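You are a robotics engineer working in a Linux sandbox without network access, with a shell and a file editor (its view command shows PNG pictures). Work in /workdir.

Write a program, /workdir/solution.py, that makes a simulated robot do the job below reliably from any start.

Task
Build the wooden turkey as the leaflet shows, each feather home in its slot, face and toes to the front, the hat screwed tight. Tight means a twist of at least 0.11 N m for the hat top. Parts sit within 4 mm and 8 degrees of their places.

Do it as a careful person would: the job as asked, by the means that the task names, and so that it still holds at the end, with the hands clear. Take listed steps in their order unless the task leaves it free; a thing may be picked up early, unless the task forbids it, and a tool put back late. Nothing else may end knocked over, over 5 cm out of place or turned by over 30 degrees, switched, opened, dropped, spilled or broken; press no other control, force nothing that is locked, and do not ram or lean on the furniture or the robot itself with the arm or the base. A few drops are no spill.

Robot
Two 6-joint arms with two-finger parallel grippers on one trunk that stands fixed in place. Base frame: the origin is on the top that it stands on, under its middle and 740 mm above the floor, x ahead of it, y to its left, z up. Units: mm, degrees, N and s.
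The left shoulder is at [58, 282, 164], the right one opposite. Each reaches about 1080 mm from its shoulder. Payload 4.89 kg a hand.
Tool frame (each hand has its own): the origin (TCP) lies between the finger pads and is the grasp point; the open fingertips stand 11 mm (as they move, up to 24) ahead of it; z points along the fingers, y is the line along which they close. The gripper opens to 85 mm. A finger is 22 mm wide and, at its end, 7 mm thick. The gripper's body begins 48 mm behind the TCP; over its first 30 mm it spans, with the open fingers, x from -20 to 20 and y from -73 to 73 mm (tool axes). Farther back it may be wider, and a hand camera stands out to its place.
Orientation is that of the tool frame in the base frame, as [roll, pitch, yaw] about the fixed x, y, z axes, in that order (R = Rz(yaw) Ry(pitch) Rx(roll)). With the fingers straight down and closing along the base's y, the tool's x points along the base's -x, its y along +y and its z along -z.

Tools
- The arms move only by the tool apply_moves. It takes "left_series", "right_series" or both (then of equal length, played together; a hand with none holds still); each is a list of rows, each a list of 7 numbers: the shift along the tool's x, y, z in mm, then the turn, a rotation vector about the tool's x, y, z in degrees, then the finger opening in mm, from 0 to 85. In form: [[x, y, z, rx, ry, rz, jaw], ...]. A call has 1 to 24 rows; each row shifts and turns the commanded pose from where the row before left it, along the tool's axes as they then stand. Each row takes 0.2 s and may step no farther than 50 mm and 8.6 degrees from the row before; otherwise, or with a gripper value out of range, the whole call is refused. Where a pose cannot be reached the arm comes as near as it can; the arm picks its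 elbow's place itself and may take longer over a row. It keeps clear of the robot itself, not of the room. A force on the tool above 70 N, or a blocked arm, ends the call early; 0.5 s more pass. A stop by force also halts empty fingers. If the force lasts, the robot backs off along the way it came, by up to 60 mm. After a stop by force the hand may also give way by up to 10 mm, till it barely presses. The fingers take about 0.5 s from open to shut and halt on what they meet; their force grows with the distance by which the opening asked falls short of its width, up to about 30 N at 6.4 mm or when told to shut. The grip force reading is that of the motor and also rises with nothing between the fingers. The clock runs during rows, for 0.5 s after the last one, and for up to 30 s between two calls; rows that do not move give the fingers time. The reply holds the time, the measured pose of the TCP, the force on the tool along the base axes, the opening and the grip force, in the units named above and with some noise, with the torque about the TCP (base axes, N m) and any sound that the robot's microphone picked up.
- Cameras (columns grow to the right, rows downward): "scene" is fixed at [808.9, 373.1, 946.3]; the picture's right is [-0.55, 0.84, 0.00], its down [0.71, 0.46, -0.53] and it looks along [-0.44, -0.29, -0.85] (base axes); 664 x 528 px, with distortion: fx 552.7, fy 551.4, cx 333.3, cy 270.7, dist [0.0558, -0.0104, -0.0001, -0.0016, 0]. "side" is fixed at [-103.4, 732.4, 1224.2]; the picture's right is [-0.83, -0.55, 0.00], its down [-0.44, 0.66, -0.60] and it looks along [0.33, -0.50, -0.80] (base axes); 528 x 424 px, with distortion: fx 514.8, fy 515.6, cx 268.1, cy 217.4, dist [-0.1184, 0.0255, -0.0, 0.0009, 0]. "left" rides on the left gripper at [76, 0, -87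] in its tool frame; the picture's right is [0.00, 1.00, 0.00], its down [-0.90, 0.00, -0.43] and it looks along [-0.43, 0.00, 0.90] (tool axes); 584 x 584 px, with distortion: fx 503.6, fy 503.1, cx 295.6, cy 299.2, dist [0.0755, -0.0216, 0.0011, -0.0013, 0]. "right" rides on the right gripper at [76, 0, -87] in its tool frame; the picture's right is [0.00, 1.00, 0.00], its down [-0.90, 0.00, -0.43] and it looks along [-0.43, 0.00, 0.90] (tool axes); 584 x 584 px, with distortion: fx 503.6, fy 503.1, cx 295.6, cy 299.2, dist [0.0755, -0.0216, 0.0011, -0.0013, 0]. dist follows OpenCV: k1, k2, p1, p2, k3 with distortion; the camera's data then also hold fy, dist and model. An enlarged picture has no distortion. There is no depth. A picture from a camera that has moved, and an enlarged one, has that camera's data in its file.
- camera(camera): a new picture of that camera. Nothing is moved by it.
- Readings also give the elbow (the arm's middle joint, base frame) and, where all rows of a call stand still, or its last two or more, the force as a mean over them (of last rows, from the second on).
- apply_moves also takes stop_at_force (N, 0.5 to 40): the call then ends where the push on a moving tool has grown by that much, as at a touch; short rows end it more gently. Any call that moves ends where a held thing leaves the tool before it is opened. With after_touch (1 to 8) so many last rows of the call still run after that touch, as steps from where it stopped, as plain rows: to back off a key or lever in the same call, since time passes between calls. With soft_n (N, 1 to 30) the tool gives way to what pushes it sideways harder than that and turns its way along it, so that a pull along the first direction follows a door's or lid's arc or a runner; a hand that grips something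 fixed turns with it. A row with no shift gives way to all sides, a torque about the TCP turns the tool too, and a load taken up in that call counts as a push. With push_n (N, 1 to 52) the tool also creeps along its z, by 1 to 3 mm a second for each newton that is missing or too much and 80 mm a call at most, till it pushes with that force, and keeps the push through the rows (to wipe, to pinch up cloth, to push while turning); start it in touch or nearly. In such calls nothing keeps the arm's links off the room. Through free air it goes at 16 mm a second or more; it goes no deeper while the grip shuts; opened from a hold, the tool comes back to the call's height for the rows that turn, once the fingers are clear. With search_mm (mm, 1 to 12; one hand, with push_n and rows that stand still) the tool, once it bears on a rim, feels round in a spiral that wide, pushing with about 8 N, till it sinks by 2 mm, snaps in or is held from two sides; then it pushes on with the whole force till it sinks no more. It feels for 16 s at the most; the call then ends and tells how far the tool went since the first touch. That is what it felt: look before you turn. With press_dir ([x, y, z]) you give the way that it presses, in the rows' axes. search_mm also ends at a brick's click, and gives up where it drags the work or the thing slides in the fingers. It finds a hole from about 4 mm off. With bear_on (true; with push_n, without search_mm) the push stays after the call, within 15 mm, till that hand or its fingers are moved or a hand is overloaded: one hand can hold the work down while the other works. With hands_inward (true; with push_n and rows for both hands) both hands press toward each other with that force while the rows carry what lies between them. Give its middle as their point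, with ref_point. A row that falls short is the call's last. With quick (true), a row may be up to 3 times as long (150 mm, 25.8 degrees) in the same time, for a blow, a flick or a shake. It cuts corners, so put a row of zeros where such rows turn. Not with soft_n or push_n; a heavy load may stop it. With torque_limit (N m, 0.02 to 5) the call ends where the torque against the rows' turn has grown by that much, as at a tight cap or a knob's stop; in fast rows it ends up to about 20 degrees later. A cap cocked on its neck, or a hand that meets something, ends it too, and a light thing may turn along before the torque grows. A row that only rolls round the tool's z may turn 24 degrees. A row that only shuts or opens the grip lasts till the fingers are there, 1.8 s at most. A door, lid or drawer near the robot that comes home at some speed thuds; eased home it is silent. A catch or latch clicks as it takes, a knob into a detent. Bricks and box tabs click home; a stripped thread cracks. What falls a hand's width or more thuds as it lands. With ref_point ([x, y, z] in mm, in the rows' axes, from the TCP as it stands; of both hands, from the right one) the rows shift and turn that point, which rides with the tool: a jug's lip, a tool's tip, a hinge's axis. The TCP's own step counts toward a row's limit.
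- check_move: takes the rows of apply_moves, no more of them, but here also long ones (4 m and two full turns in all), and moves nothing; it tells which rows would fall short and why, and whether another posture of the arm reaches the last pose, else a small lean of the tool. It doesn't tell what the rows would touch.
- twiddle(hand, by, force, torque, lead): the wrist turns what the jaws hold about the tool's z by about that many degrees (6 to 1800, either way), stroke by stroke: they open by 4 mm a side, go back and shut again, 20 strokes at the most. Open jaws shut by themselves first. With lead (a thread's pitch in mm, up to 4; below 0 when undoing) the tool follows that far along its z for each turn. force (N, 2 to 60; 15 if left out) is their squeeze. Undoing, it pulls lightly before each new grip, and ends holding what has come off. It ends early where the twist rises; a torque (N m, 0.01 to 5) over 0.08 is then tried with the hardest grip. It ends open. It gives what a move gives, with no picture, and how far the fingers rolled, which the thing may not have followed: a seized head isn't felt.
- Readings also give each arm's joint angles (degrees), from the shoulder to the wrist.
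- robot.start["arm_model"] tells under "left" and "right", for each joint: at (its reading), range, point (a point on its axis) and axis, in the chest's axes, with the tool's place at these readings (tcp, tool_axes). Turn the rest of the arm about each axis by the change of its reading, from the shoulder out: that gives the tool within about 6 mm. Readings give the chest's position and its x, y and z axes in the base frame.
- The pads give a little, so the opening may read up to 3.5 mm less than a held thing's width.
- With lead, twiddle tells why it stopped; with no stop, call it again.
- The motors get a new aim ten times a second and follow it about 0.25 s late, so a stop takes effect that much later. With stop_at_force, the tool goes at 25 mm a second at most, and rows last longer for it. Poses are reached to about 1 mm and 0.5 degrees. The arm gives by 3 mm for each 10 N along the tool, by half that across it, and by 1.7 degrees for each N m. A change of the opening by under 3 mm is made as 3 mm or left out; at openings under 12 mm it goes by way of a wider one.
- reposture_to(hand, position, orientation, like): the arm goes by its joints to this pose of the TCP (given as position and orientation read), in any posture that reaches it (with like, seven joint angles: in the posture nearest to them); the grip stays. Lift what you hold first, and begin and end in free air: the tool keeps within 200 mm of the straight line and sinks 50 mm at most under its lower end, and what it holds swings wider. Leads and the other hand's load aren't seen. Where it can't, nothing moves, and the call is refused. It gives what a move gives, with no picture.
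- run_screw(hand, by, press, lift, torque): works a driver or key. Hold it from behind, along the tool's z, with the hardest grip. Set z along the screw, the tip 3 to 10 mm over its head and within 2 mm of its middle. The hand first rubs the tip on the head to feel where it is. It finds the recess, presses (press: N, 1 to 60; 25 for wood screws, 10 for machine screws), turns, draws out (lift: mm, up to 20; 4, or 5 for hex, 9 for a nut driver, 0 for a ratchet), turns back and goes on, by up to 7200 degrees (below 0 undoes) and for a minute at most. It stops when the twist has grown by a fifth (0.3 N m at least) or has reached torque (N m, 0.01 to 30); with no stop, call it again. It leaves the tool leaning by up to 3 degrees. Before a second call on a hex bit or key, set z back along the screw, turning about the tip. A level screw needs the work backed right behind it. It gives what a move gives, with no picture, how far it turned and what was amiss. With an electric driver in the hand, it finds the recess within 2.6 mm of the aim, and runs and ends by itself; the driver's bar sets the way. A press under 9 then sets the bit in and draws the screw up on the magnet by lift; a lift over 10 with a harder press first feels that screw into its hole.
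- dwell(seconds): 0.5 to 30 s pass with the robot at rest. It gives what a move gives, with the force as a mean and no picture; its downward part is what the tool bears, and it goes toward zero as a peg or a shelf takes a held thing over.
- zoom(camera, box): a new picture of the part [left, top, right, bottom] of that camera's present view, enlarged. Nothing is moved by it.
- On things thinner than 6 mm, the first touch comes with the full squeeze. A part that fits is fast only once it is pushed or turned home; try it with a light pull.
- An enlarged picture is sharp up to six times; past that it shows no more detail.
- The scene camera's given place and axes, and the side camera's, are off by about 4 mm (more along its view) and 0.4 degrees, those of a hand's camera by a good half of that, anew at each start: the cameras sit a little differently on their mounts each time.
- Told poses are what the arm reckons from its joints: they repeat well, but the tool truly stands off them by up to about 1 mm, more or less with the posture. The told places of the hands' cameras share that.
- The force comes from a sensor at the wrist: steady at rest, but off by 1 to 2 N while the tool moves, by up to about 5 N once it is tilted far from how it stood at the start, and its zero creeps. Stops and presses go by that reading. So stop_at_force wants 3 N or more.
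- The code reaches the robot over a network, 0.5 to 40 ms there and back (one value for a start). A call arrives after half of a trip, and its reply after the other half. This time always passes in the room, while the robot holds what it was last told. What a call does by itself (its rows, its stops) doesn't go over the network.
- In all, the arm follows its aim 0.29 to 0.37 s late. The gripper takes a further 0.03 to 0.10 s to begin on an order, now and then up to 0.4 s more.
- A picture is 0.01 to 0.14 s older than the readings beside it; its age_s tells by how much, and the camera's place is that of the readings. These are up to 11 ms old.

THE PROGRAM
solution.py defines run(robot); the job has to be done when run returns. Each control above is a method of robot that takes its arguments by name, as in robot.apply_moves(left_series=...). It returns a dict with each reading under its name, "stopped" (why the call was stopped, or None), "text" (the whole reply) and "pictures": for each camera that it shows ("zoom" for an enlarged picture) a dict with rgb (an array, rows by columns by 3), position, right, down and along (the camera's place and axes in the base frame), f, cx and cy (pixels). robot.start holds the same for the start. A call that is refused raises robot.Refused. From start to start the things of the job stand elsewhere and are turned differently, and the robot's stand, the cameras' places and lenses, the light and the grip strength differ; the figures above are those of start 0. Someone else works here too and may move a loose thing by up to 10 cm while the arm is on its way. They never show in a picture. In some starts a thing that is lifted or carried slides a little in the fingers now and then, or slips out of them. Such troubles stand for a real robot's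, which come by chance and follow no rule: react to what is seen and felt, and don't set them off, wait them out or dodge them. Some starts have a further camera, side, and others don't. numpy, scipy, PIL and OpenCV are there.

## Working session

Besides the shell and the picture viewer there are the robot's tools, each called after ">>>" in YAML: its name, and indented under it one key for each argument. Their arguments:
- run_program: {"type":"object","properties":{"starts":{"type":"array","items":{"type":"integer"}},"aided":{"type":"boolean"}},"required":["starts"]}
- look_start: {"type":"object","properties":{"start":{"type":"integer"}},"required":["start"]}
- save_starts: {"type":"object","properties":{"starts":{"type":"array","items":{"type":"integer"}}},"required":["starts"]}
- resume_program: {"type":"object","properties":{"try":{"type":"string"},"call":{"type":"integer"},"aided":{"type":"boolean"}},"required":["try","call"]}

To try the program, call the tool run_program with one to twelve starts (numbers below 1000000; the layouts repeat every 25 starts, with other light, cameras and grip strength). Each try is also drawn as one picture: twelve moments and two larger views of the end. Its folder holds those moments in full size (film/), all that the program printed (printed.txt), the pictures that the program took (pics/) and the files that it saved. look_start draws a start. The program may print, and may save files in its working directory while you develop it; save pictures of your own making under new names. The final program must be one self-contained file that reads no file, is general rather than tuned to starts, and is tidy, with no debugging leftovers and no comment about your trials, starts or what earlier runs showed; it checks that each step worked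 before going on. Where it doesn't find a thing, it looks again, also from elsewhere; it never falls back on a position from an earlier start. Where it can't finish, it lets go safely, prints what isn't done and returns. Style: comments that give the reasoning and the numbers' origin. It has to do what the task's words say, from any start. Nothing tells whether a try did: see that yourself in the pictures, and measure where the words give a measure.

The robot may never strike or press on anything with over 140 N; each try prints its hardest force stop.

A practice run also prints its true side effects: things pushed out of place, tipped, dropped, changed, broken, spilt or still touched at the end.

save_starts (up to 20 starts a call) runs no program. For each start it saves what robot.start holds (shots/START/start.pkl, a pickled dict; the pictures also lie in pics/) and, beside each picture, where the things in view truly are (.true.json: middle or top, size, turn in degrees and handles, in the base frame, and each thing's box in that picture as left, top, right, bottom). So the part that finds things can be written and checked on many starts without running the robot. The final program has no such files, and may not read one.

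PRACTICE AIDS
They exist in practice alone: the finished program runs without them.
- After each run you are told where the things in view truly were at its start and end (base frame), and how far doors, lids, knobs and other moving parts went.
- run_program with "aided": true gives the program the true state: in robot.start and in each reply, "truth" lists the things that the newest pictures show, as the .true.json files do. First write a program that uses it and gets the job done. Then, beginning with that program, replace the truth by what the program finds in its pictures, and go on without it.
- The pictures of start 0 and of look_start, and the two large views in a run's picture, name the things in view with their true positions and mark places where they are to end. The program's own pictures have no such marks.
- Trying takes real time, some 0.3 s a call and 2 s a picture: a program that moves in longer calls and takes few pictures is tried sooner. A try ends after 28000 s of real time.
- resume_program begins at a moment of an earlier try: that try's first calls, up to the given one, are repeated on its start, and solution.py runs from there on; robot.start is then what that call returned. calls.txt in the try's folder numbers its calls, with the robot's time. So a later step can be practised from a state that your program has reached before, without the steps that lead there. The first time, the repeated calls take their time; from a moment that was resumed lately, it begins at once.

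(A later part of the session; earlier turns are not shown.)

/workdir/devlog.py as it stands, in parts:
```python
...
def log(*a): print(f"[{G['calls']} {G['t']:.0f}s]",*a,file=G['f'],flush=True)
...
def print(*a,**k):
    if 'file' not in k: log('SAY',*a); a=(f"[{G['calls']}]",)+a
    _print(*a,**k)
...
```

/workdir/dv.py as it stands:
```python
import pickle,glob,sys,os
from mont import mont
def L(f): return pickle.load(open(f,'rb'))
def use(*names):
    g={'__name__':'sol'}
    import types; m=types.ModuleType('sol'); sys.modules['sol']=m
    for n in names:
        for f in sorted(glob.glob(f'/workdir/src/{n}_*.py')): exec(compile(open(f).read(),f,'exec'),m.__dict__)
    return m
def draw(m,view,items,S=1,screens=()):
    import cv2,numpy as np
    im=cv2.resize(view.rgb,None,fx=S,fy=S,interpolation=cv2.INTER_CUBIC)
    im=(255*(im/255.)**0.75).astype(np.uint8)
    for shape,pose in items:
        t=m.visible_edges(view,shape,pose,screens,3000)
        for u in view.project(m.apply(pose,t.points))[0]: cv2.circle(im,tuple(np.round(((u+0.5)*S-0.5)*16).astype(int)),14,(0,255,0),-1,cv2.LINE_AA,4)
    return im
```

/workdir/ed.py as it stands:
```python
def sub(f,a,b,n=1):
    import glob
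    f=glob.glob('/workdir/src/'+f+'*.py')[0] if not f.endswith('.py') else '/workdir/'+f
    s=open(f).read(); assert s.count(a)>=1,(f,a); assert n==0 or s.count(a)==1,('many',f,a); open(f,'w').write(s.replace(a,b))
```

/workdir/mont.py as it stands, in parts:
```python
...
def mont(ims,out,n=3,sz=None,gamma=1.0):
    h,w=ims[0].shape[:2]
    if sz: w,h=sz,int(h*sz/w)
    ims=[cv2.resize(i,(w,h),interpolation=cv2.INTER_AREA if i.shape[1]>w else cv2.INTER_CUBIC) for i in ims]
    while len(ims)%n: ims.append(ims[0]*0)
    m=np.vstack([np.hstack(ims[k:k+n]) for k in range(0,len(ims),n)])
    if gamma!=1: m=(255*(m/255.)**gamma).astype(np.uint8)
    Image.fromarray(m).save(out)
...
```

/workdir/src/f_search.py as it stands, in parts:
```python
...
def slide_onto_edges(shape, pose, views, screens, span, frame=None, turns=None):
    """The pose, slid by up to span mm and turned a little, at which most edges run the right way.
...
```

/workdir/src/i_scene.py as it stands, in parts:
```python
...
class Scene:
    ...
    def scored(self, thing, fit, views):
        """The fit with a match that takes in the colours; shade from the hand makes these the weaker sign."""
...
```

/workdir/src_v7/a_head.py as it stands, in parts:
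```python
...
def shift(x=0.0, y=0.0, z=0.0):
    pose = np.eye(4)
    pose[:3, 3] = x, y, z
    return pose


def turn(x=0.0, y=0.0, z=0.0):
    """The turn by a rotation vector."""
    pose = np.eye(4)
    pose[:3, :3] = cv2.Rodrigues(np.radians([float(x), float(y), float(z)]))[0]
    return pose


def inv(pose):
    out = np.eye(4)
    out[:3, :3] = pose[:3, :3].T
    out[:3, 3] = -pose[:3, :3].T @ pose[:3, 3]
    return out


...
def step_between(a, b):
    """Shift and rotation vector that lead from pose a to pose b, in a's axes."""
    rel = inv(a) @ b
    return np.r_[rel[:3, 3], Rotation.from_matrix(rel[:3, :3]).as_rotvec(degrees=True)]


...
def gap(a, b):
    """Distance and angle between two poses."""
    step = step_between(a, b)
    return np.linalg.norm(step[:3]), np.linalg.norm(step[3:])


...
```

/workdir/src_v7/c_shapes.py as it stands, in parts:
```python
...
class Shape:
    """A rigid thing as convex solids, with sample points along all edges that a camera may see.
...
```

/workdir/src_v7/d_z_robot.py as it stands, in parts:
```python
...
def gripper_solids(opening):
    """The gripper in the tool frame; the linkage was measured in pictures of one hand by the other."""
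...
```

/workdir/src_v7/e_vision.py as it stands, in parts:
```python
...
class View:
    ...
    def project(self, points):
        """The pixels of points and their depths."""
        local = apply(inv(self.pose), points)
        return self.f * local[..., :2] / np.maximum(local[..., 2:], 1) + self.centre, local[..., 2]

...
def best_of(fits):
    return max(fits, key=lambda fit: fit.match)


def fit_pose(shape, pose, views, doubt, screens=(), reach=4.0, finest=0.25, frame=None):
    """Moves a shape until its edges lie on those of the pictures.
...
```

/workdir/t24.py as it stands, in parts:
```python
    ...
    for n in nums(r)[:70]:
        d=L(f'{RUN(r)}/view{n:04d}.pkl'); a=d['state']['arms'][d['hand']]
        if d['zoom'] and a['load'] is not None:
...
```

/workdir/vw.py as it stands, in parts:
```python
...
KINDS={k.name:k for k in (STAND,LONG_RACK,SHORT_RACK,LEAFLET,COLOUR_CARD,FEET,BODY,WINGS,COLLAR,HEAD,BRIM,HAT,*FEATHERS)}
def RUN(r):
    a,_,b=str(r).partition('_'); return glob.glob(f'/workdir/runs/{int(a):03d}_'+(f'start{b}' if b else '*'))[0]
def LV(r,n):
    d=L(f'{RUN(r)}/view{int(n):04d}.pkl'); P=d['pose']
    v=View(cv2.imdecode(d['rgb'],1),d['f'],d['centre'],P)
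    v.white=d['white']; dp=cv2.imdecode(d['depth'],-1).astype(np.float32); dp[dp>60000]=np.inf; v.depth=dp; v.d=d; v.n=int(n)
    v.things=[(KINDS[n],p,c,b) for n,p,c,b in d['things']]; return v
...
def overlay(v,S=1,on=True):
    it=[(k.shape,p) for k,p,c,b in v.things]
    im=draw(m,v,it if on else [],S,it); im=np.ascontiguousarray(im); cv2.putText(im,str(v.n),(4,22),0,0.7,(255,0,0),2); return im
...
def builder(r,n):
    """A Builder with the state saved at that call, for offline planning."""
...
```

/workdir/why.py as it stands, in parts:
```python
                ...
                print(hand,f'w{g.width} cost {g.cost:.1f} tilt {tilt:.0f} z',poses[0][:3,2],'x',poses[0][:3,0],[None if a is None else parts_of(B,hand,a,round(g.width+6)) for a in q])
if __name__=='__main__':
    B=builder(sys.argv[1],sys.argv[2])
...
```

View /workdir/v/a.png

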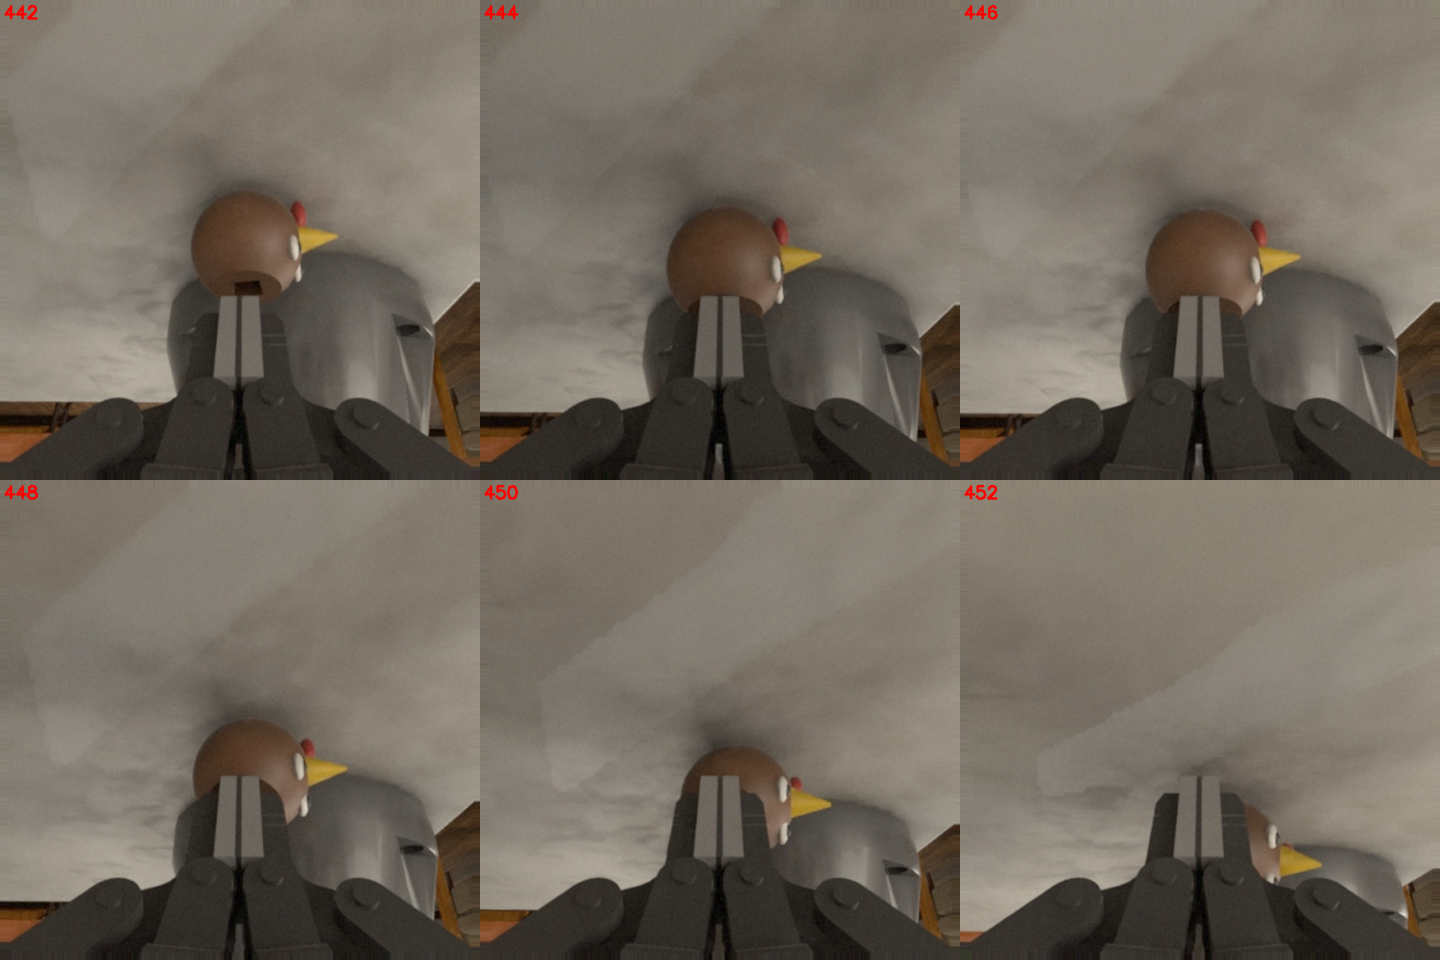

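```bash
cd /workdir && grep -H "FALLEN head" runs/0[3-5]*/log.txt | cut -c6-100; python3 - <<'EOF'
from vw import *
ims=[]
for r,n,c in [('54_14',n,(381,-80,18)) for n in (405,408,411,415)]+[('54_14',n,(475,27,18)) for n in (496,499,502,509)]:
    v=LV(r,n); p,d=v.project(np.array(c,float)); h=int(50*v.f/d); im=cv2.getRectSubPix(v.rgb,(2*h,2*h),tuple(map(float,p))); im=cv2.resize(im,(400,400),interpolation=cv2.INTER_CUBIC); cv2.putText(im,str(n),(4,22),0,0.7,(255,0,0),2); ims.append(im)
mont(ims,'v/a.png',4,360,0.8)
EOF
```

```text
036_start50/log.txt:[514 799s]  FALLEN head 0.41 (228,-123,-1;-121) views 2
036_start50/log.txt:[519 816s]  FALLEN head 0.41 (229,-127,3;-108) views 4
036_start50/log.txt:[525 850s]  FALLEN head 0.36 (228,-126,36;73 up-1.00) views 6
036_start59/log.txt:[609 954s]  FALLEN head 0.00  views 2
036_start59/log.txt:[630 982s]  FALLEN head 0.25 (-93,646,20;-160 up-0.00) views 10
036_start59/log.txt:[634 1008s]  FALLEN head 0.19 (-102,666,-3;-86) views 12
036_start59/log.txt:[637 1034s]  FALLEN head 0.20 (-115,-512,21;-131 up-0.00) views 14
036_start59/log.txt:[641 1066s]  FALLEN head 0.17 (-88,-21,19;127 up-0.00) views 16
036_start59/log.txt:[644 1098s]  FALLEN head 0.00  views 2
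036_start59/log.txt:[664 1126s]  FALLEN head 0.24 (-113,658,21;60 up-0.00) views 10
036_start59/log.txt:[668 1151s]  FALLEN head 0.18 (-108,617,20;31 up-0.00) views 12
036_start59/log.txt:[671 1180s]  FALLEN head 0.13 (-102,602,35;105 up-1.00) views 14
036_start59/log.txt:[674 1213s]  FALLEN head 0.15 (-115,663,20;122 up-0.00) views 16
036_start59/log.txt:[677 1246s]  FALLEN head 0.00  views 2
036_start59/log.txt:[697 1271s]  FALLEN head 0.25 (-102,558,-1;49) views 10
036_start59/log.txt:[701 1297s]  FALLEN head 0.28 (-99,-258,21;170 up-0.00) views 12
036_start59/log.txt:[709 1339s]  FALLEN head 0.23 (-84,118,19;100 up0.00) views 14
036_start59/log.txt:[712 1370s]  FALLEN head 0.17 (-90,570,21;-90 up-0.00) views 16
036_start59/log.txt:[715 1404s]  FALLEN head 0.00  views 2
036_start59/log.txt:[735 1431s]  FALLEN head 0.26 (-97,614,20;-4 up-0.00) views 10
036_start59/log.txt:[739 1457s]  FALLEN head 0.18 (-94,583,19;-163 up0.00) views 12
036_start59/log.txt:[742 1488s]  FALLEN head 0.17 (-92,55,20;39 up0.00) views 14
036_start59/log.txt:[746 1524s]  FALLEN head 0.16 (-110,222,24;-45 up-0.00) views 16
036_start59/log.txt:[749 1556s]  FALLEN head 0.00  views 2
036_start59/log.txt:[770 1586s]  FALLEN head 0.25 (-103,630,-3;-180) views 10
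036_start59/log.txt:[773 1608s]  FALLEN head 0.24 (-115,392,19;55 up0.00) views 12
036_start59/log.txt:[777 1630s]  FALLEN head 0.00  views 2
036_start59/log.txt:[797 1657s]  FALLEN head 0.23 (-101,646,35;-31 up-1.00) views 10
036_start59/log.txt:[801 1679s]  FALLEN head 0.20 (-99,100,23;2 up-0.00) views 12
036_start59/log.txt:[805 1707s]  FALLEN head 0.16 (-80,-220,21;-72 up0.00) views 14
036_start59/log.txt:[808 1736s]  FALLEN head 0.12 (-81,245,23;-115 up0.00) views 16
036_start59/log.txt:[811 1766s]  FALLEN head 0.00  views 2
036_start59/log.txt:[833 1799s]  FALLEN head 0.24 (-82,594,21;-64 up-0.00) views 10
036_start59/log.txt:[838 1829s]  FALLEN head 0.24 (-115,43,23;117 up-0.00) views 12
036_start59/log.txt:[841 1853s]  FALLEN head 0.24 (-115,-6,22;-127 up-0.00) views 14
036_start59/log.txt:[845 1888s]  FALLEN head 0.21 (-95,-522,16;-38 up-0.00) views 16
036_start59/log.txt:[848 1922s]  FALLEN head 0.00  views 2
036_start59/log.txt:[869 1954s]  FALLEN head 0.25 (-97,620,22;1 up0.00) views 10
036_start59/log.txt:[873 1980s]  FALLEN head 0.25 (-85,10,21;95 up-0.00) views 12
036_start59/log.txt:[877 2017s]  FALLEN head 0.19 (-100,649,38;90 up-1.00) views 14
036_start59/log.txt:[882 2059s]  FALLEN head 0.20 (-98,-530,20;-18 up0.00) views 16
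036_start59/log.txt:[885 2094s]  FALLEN head 0.00  views 2
036_start59/log.txt:[905 2118s]  FALLEN head 0.26 (-83,613,22;-52 up-0.00) views 10
036_start59/log.txt:[910 2150s]  FALLEN head 0.24 (-103,-254,37;177 up-1.00) views 12
036_start59/log.txt:[918 2193s]  FALLEN head 0.21 (-106,103,20;20 up-0.00) views 14
036_start59/log.txt:[922 2228s]  FALLEN head 0.20 (-98,281,22;178 up0.00) views 16
036_start59/log.txt:[925 2254s]  FALLEN head 0.00  views 2
036_start59/log.txt:[945 2281s]  FALLEN head 0.25 (-110,648,21;-43 up-0.00) views 10
036_start59/log.txt:[948 2304s]  FALLEN head 0.25 (-111,20,22;-49 up-0.00) views 12
036_start59/log.txt:[954 2339s]  FALLEN head 0.21 (-106,454,22;25 up-0.00) views 14
036_start59/log.txt:[959 2364s]  FALLEN head 0.00  views 2
036_start59/log.txt:[980 2391s]  FALLEN head 0.25 (-101,632,36;-51 up-1.00) views 10
036_start59/log.txt:[984 2413s]  FALLEN head 0.19 (-113,638,24;56 up0.00) views 12
036_start59/log.txt:[987 2436s]  FALLEN head 0.22 (-104,-62,21;-11 up0.00) views 14
036_start59/log.txt:[990 2462s]  FALLEN head 0.26 (-102,1,-2;-89) views 16
036_start59/log.txt:[993 2497s]  FALLEN head 0.17 (146,113,44;165 up-0.00) views 2
036_start59/log.txt:[1000 2526s]  FALLEN head 0.21 (177,-1,23;-85 up0.00) views 4
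036_start59/log.txt:[1003 2544s]  FALLEN head 0.13 (187,38,24;-52 up-0.00) views 6
036_start59/log.txt:[1006 2560s]  FALLEN head 0.11 (-97,252,34;-51 up-1.00) views 8
036_start59/log.txt:[1026 2601s]  FALLEN head 0.24 (-105,619,21;155 up-0.00) views 10
036_start59/log.txt:[1029 2623s]  FALLEN head 0.22 (-107,466,21;27 up-0.00) views 12
036_start59/log.txt:[1032 2643s]  FALLEN head 0.28 (-114,-221,21;43 up0.00) views 14
036_start59/log.txt:[1036 2671s]  FALLEN head 0.15 (-108,-269,20;26 up-0.00) views 16
036_start59/log.txt:[1040 2704s]  FALLEN head 0.08 (158,124,44;133 up-0.00) views 2
036_start59/log.txt:[1047 2733s]  FALLEN head 0.20 (173,3,21;-40 up-0.00) views 4
036_start59/log.txt:[1051 2750s]  FALLEN head 0.13 (192,-4,22;-89 up0.00) views 6
036_start59/log.txt:[1055 2766s]  FALLEN head 0.09 (-122,70,21;-113 up0.00) views 8
036_start59/log.txt:[1077 2806s]  FALLEN head 0.25 (-88,669,18;-43 up-0.00) views 10
036_start59/log.txt:[1081 2831s]  FALLEN head 0.26 (-105,-31,22;-10 up-0.00) views 12
036_start59/log.txt:[1085 2861s]  FALLEN head 0.26 (-118,-19,23;-66 up-0.00) views 14
036_start59/log.txt:[1088 2894s]  FALLEN head 0.16 (-100,656,36;111 up-1.00) views 16
040_start57/log.txt:[600 992s]  FALLEN head 0.67 (-28,-279,-2;-4) views 2
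040_start57/log.txt:[603 1004s]  FALLEN head 0.51 (-27,-280,41;176 up-1.00) views 4
040_start57/log.txt:[606 1026s]  FALLEN head 0.45 (-28,-281,39;176 up-1.00) views 6
040_start57/log.txt:[633 1113s]  FALLEN head 0.44 (177,233,21;45 up0.00) views 2
040_start57/log.txt:[636 1128s]  FALLEN head 0.37 (176,232,24;45 up0.00) views 4
040_start57/log.txt:[639 1151s]  FALLEN head 0.37 (200,209,20;-134 up-0.00) views 6
054_start14/log.txt:[405 623s]  FALLEN head 0.34 (362,-77,19;-105 up0.00) views 2
054_start14/log.txt:[408 652s]  FALLEN head 0.36 (380,-83,36;50 up-1.00) views 4
054_start14/log.txt:[411 685s]  FALLEN head 0.34 (381,-80,3;-127) views 6
054_start14/log.txt:[496 826s]  FALLEN head 0.40 (494,24,21;75 up-0.00) views 2
054_start14/log.txt:[499 852s]  FALLEN head 0.32 (493,23,24;76 up0.00) views 4
054_start14/log.txt:[502 885s]  FALLEN head 0.32 (494,23,26;74 up-0.00) views 6
054_start14/log.txt:[505 918s]  FALLEN head 0.30 (492,21,24;78 up-0.00) views 8
054_start14/log.txt:[516 963s]  FALLEN head 0.38 (481,7,18;75 up0.00) views 2
054_start14/log.txt:[519 990s]  FALLEN head 0.38 (480,6,26;77 up0.00) views 4
054_start14/log.txt:[522 1024s]  FALLEN head 0.30 (481,6,26;76 up0.00) views 6
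054_start14/log.txt:[525 1058s]  FALLEN head 0.35 (481,6,26;77 up0.00) views 8
054_start14/log.txt:[547 1122s]  FALLEN head 0.42 (221,-183,-3;-180) views 2
054_start14/log.txt:[550 1149s]  FALLEN head 0.36 (221,-184,4;-180) views 4
054_start14/log.txt:[553 1181s]  FALLEN head 0.37 (220,-184,2;-179) views 6
054_start17/log.txt:[442 791s]  FALLEN head 0.30 (494,-343,21;149 up0.00) views 2
054_start17/log.txt:[446 813s]  FALLEN head 0.24 (487,-318,21;61 up0.00) views 4
054_start17/log.txt:[450 850s]  FALLEN head 0.26 (518,-317,21;-56 up-0.00) views 6
054_start17/log.txt:[453 883s]  FALLEN head 0.25 (518,-316,21;-52 up-0.00) views 8
054_start17/log.txt:[463 934s]  FALLEN head 0.34 (489,-339,20;128 up0.00) views 2
054_start17/log.txt:[466 963s]  FALLEN head 0.31 (489,-339,23;128 up0.00) views 4
054_start17/log.txt:[469 997s]  FALLEN head 0.29 (488,-337,23;120 up0.00) views 6
054_start17/log.txt:[472 1030s]  FALLEN head 0.25 (488,-337,23;120 up0.00) views 8
054_start17/log.txt:[483 1082s]  FALLEN head 0.45 (501,-314,36;-143 up-1.00) views 2
054_start17/log.txt:[486 1116s]  FALLEN head 0.45 (502,-314,36;-143 up-1.00) views 4
054_start17/log.txt:[489 1149s]  FALLEN head 0.47 (501,-314,37;-143 up-1.00) views 6
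054_start17/log.txt:[511 1216s]  FALLEN head 0.47 (504,-15,19;-179 up-0.00) views 2
054_start17/log.txt:[514 1236s]  FALLEN head 0.47 (505,-15,21;-177 up-0.00) views 4
054_start17/log.txt:[517 1271s]  FALLEN head 0.35 (504,-15,21;-178 up-0.00) views 6
054_start17/log.txt:[529 1322s]  FALLEN head 0.43 (489,-18,19;178 up-0.00) views 2
054_start17/log.txt:[532 1347s]  FALLEN head 0.44 (490,-17,22;-180 up-0.00) views 4
054_start17/log.txt:[535 1380s]  FALLEN head 0.34 (490,-17,21;179 up-0.00) views 6
054_start17/log.txt:[569 1465s]  FALLEN head 0.44 (504,4,-5;3) views 2
054_start17/log.txt:[572 1489s]  FALLEN head 0.37 (505,7,3;2) views 4
054_start17/log.txt:[575 1523s]  FALLEN head 0.33 (504,8,1;1) views 6
```

View /workdir/v/a.png

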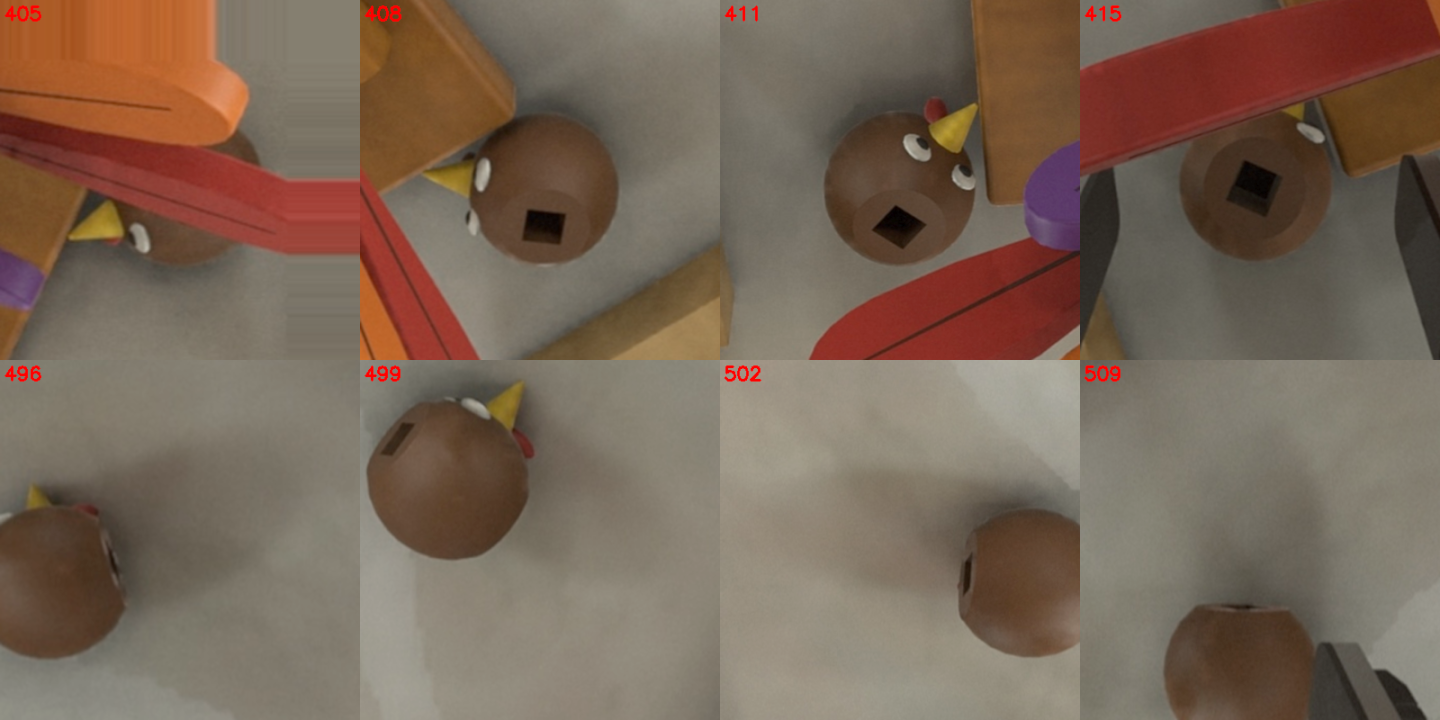

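```bash
cd /workdir && cat > shows.py <<'EOF'
from why import *
import re
rows=[]
for f in sorted(glob.glob('runs/0[2-5]*/log.txt')):
    last=None
    for l in open(f):
        if 'PICK' in l: last=l.split('PICK ')[1].split(' left ')[0].split(' right ')[0]
        if 'SHOWN' in l and last and 'feather' not in last:
            n=int(l[1:].split()[0]); r=f.split('/')[1].replace('_start','_')
            import os
            if os.path.exists(f'{RUN(r)}/view{n:04d}.pkl'): rows.append((last,r,n,np.array(l.split('SHOWN [')[1].strip(' ]\n').split(),float)))
if __name__=='__main__':
  for k in sorted({r[0] for r in rows}): print(k,' '.join(f'{r}:{n}({a[4]:.0f})' for kk,r,n,a in rows if kk==k))
  sel=[x for x in rows if x[0]=='head'][-12:]
  ims=[]
  for k,r,n,a in sel:
    v=LV(r,n); v.things=[t for t in v.things if t[2]=='arm']; ims.append(overlay(v))
  mont(ims,'v/a.png',4,380,0.7)
EOF
python3 shows.py
```

```text
body 036_50:441(10) 036_50:448(-12) 036_56:424(0) 036_59:435(-1) 036_59:457(-4) 036_59:471(2) 036_59:485(2) 040_57:416(0) 054_14:339(0) 054_15:376(-1) 054_17:378(0)
brim 036_56:535(0) 040_60:835(-0)
collar 022_2:422(-0) 022_2:448(0) 022_2:461(0) 022_2:494(7) 022_2:506(-1) 022_2:533(1) 036_59:581(-0) 040_57:570(-2)
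feet 036_59:370(-0)
hat 036_50:639(-0) 040_60:879(-0)
head 036_50:570(4) 054_14:421(31) 054_14:433(19) 054_14:445(2) 054_14:457(-10) 054_14:469(15) 054_14:481(36) 054_14:564(-0) 054_17:555(2) 054_17:585(0)
wings 040_57:513(0) 053_22:387(0)
```

View /workdir/v/a.png

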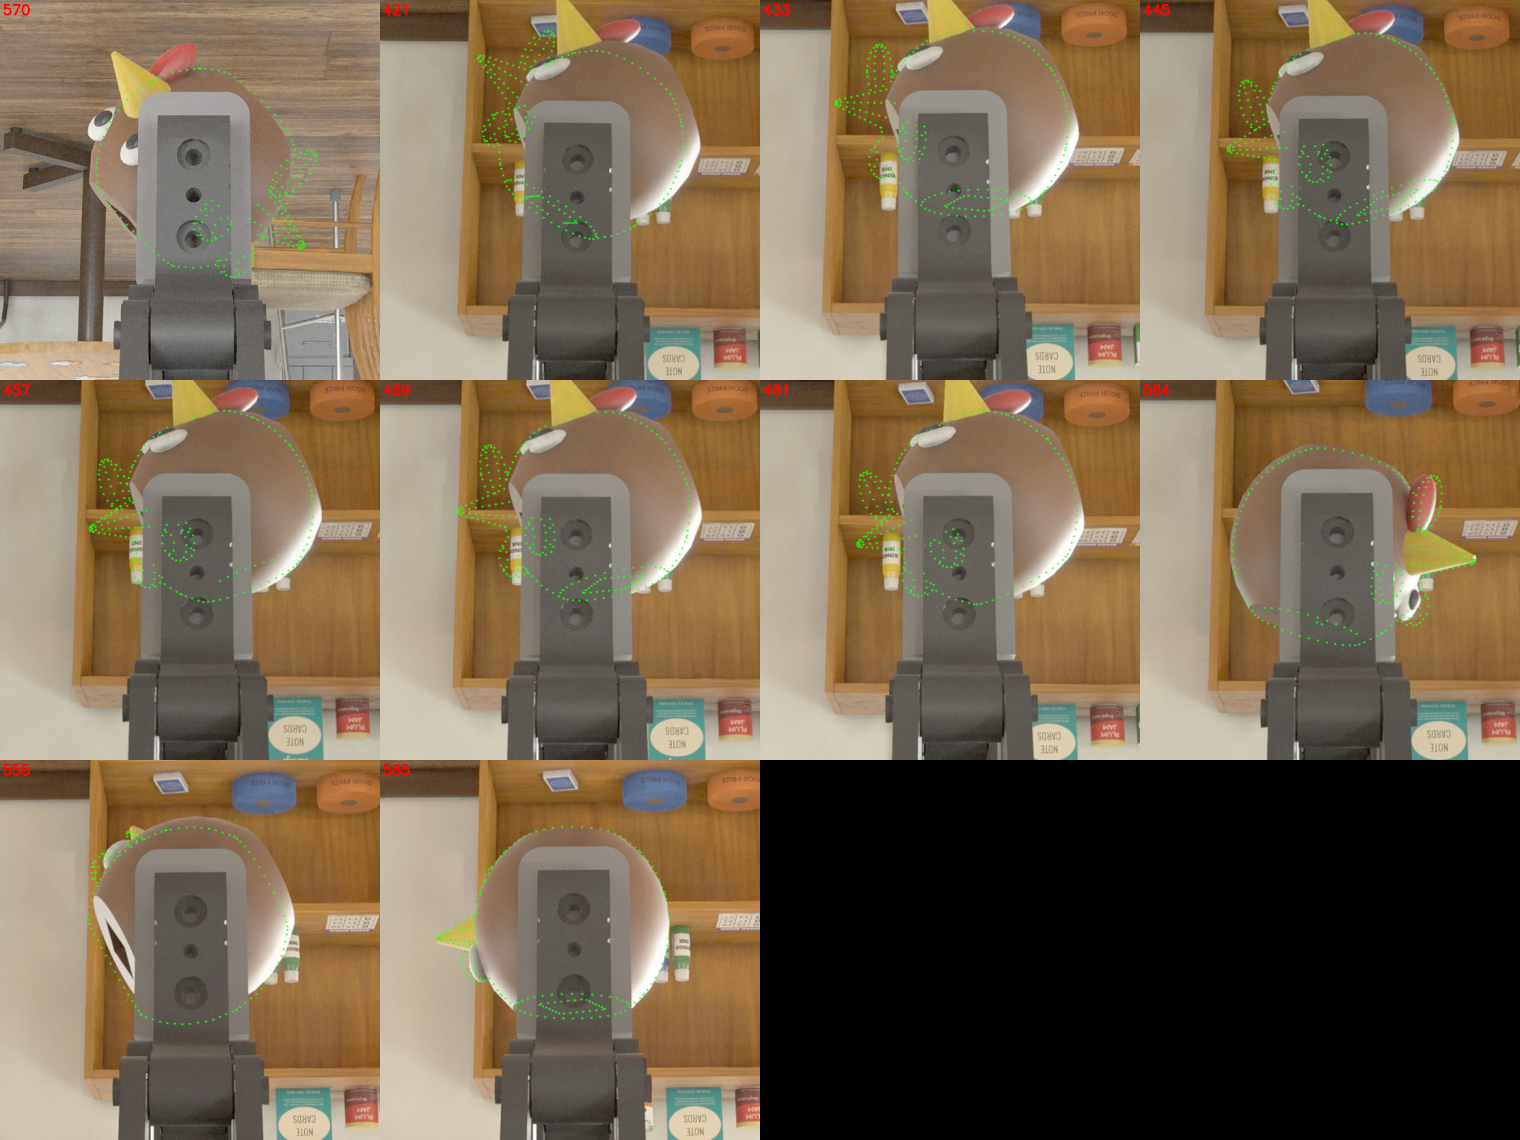

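```bash
cd /workdir && cat > shows2.py <<'EOF'
from why import *
import os,time
rows=[]
for f in sorted(glob.glob('runs/0[2-5]*/log.txt')):
    for l in open(f):
        if 'SHOWN' in l:
            n=int(l[1:].split()[0]); r=f.split('/')[1].replace('_start','_')
            if os.path.exists(f'{RUN(r)}/view{n:04d}.pkl'): rows.append((r,n,np.array(l.split('SHOWN [')[1].strip(' ]\n').split(),float)))
def one(row):
    r,n,old=row; v=LV(r,n); B=builder(r,v.d['state']); arm=next(a for a in B.arms if a.load); thing=arm.load; views=[v]; sc=B.scene
    fingers=Shape(gripper_solids(arm.opening)[:4]); t0=time.time()
    tool=fit_pose(fingers,arm.pose,views,[1.5,0.1,1.5,0.1,0.3,0.1],[(thing.kind.shape,thing.pose)]).pose
    shape,screens=thing.kind.shape,[(fingers,tool)]
    starts=[tool@thing.local]+[slide_onto_edges(shape,tool@turn(y=a)@thing.local,views,screens,15,tool@turn(x=90),(-3,0,3)) for a in range(-63,64,9)]
    thing.fallen=True
    fits=[sc.scored(thing,fit_pose(shape,s,views,[4,0.05,4,0.1,6,0.1],screens,frame=tool),views) for s in starts]
    fit=best_of(fits); new=step_between(np.eye(4),inv(tool)@fit.pose@inv(thing.local))
    second=max([f.match for f in fits if gap(f.pose,fit.pose)[1]>8],default=0)
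    return r,n,thing.kind.name,old,new,fit.match,second,fit.pose,time.time()-t0
if __name__=='__main__':
    from multiprocessing import Pool
    with Pool(2) as p: res=p.map(one,rows)
    print(len(res),'time',np.mean([x[-1] for x in res])); ims=[]
    same=[x for x in res if abs(x[3]-x[4]).max()<1.5]; print('same',len(same),'scores',np.percentile([x[5] for x in same],[0,5,25,50,100]))
    for r,n,k,old,new,ma,se,pose,t in res:
        if abs(old-new).max()>=1.5:
            print(r,n,k,old[[0,2,4]],new[[0,2,4]],f'{ma:.2f} {se:.2f}')
            v=LV(r,n); v.things=[(KINDS[k],pose,None,None)]; ims.append(overlay(v))
    mont(ims[-20:],'v/a.png',5,320,0.7)
EOF
export OMP_NUM_THREADS=1 OPENBLAS_NUM_THREADS=1; python3 shows2.py
```

```text
143 time 0.4336857795715332
same 134 scores [0.15 0.19 0.25 0.37 0.56]
022_5 47 long red feather [-2.1  4.   1.9] [-2.69  6.59  2.22] 0.35 0.16
036_50 441 body [14.6  4.8  9.9] [15.67  6.56 -0.37] 0.24 0.22
036_50 570 head [-2.1  0.7  3.9] [ 7.09 12.86 69.36] 0.20 0.16
051_22 193 short purple feather [-0.5  2.7  2.8] [-0.69  1.14  2.9 ] 0.35 0.12
054_14 421 head [-14.6   3.3  30.6] [  9.73   9.71 -37.33] 0.35 0.16
054_14 433 head [-9.  -0.7 19.2] [-10.24  -0.45  21.98] 0.16 0.14
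054_14 457 head [ 3.6  1.4 -9.8] [-0.23 -0.09 -0.24] 0.17 0.15
054_14 469 head [-7.6 -0.7 15.3] [-3.75 -0.36  6.34] 0.17 0.14
054_14 481 head [-17.8   0.5  36.5] [-2.22 -0.15  3.82] 0.18 0.16
```

View /workdir/v/a.png

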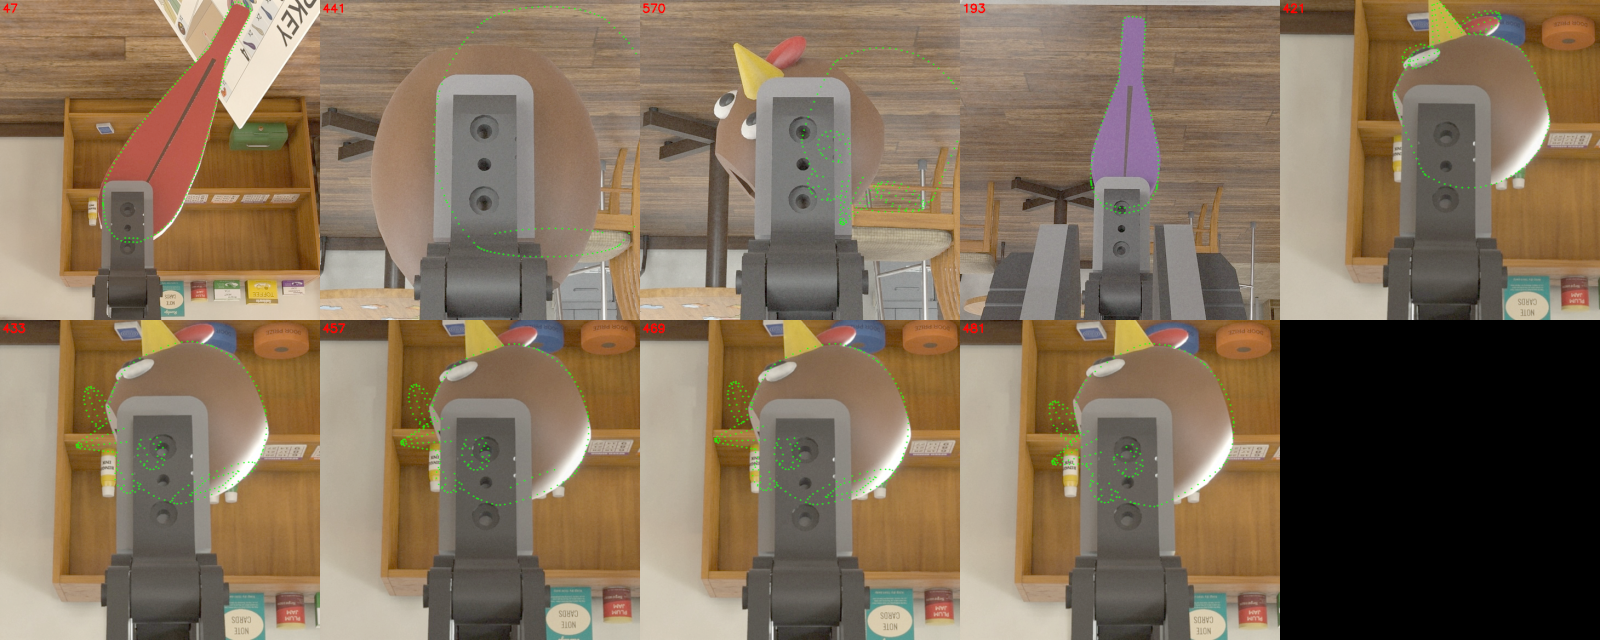

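```bash
cd /workdir && python3 - <<'EOF'
from ed import sub
sub('shows2.py','range(-63,64,9)','range(-90,91,9)')
sub('shows2.py','''    fit=best_of(fits);''','''    pads=tool@shift(z=10)
    fits=[replace(f,match=f.match/(1+np.sum(np.square(np.divide(gap(pads,f.pose@inv(starts[0])@pads),(25,120)))))) for f in fits]
    fit=best_of(fits);''')
EOF
export OMP_NUM_THREADS=1 OPENBLAS_NUM_THREADS=1; python3 shows2.py
```

```text
143 time 0.732466387581992
same 133 scores [0.15 0.18 0.25 0.36 0.55]
022_5 47 long red feather [-2.1  4.   1.9] [-2.69  6.59  2.22] 0.33 0.11
036_50 441 body [14.6  4.8  9.9] [ 0.79 -2.65 -1.33] 0.17 0.14
036_50 448 body [-12.6 -18.3 -11.5] [ 0.32  0.54 -1.95] 0.18 0.14
036_50 570 head [-2.1  0.7  3.9] [ 4.3   0.65 -8.66] 0.13 0.12
051_22 193 short purple feather [-0.5  2.7  2.8] [-0.69  1.14  2.9 ] 0.35 0.09
054_14 421 head [-14.6   3.3  30.6] [  9.73   9.71 -37.33] 0.29 0.11
054_14 433 head [-9.  -0.7 19.2] [-10.24  -0.45  21.98] 0.14 0.13
054_14 457 head [ 3.6  1.4 -9.8] [-0.23 -0.09 -0.24] 0.17 0.14
054_14 469 head [-7.6 -0.7 15.3] [-3.75 -0.36  6.34] 0.17 0.13
054_14 481 head [-17.8   0.5  36.5] [-2.22 -0.15  3.82] 0.18 0.16
```

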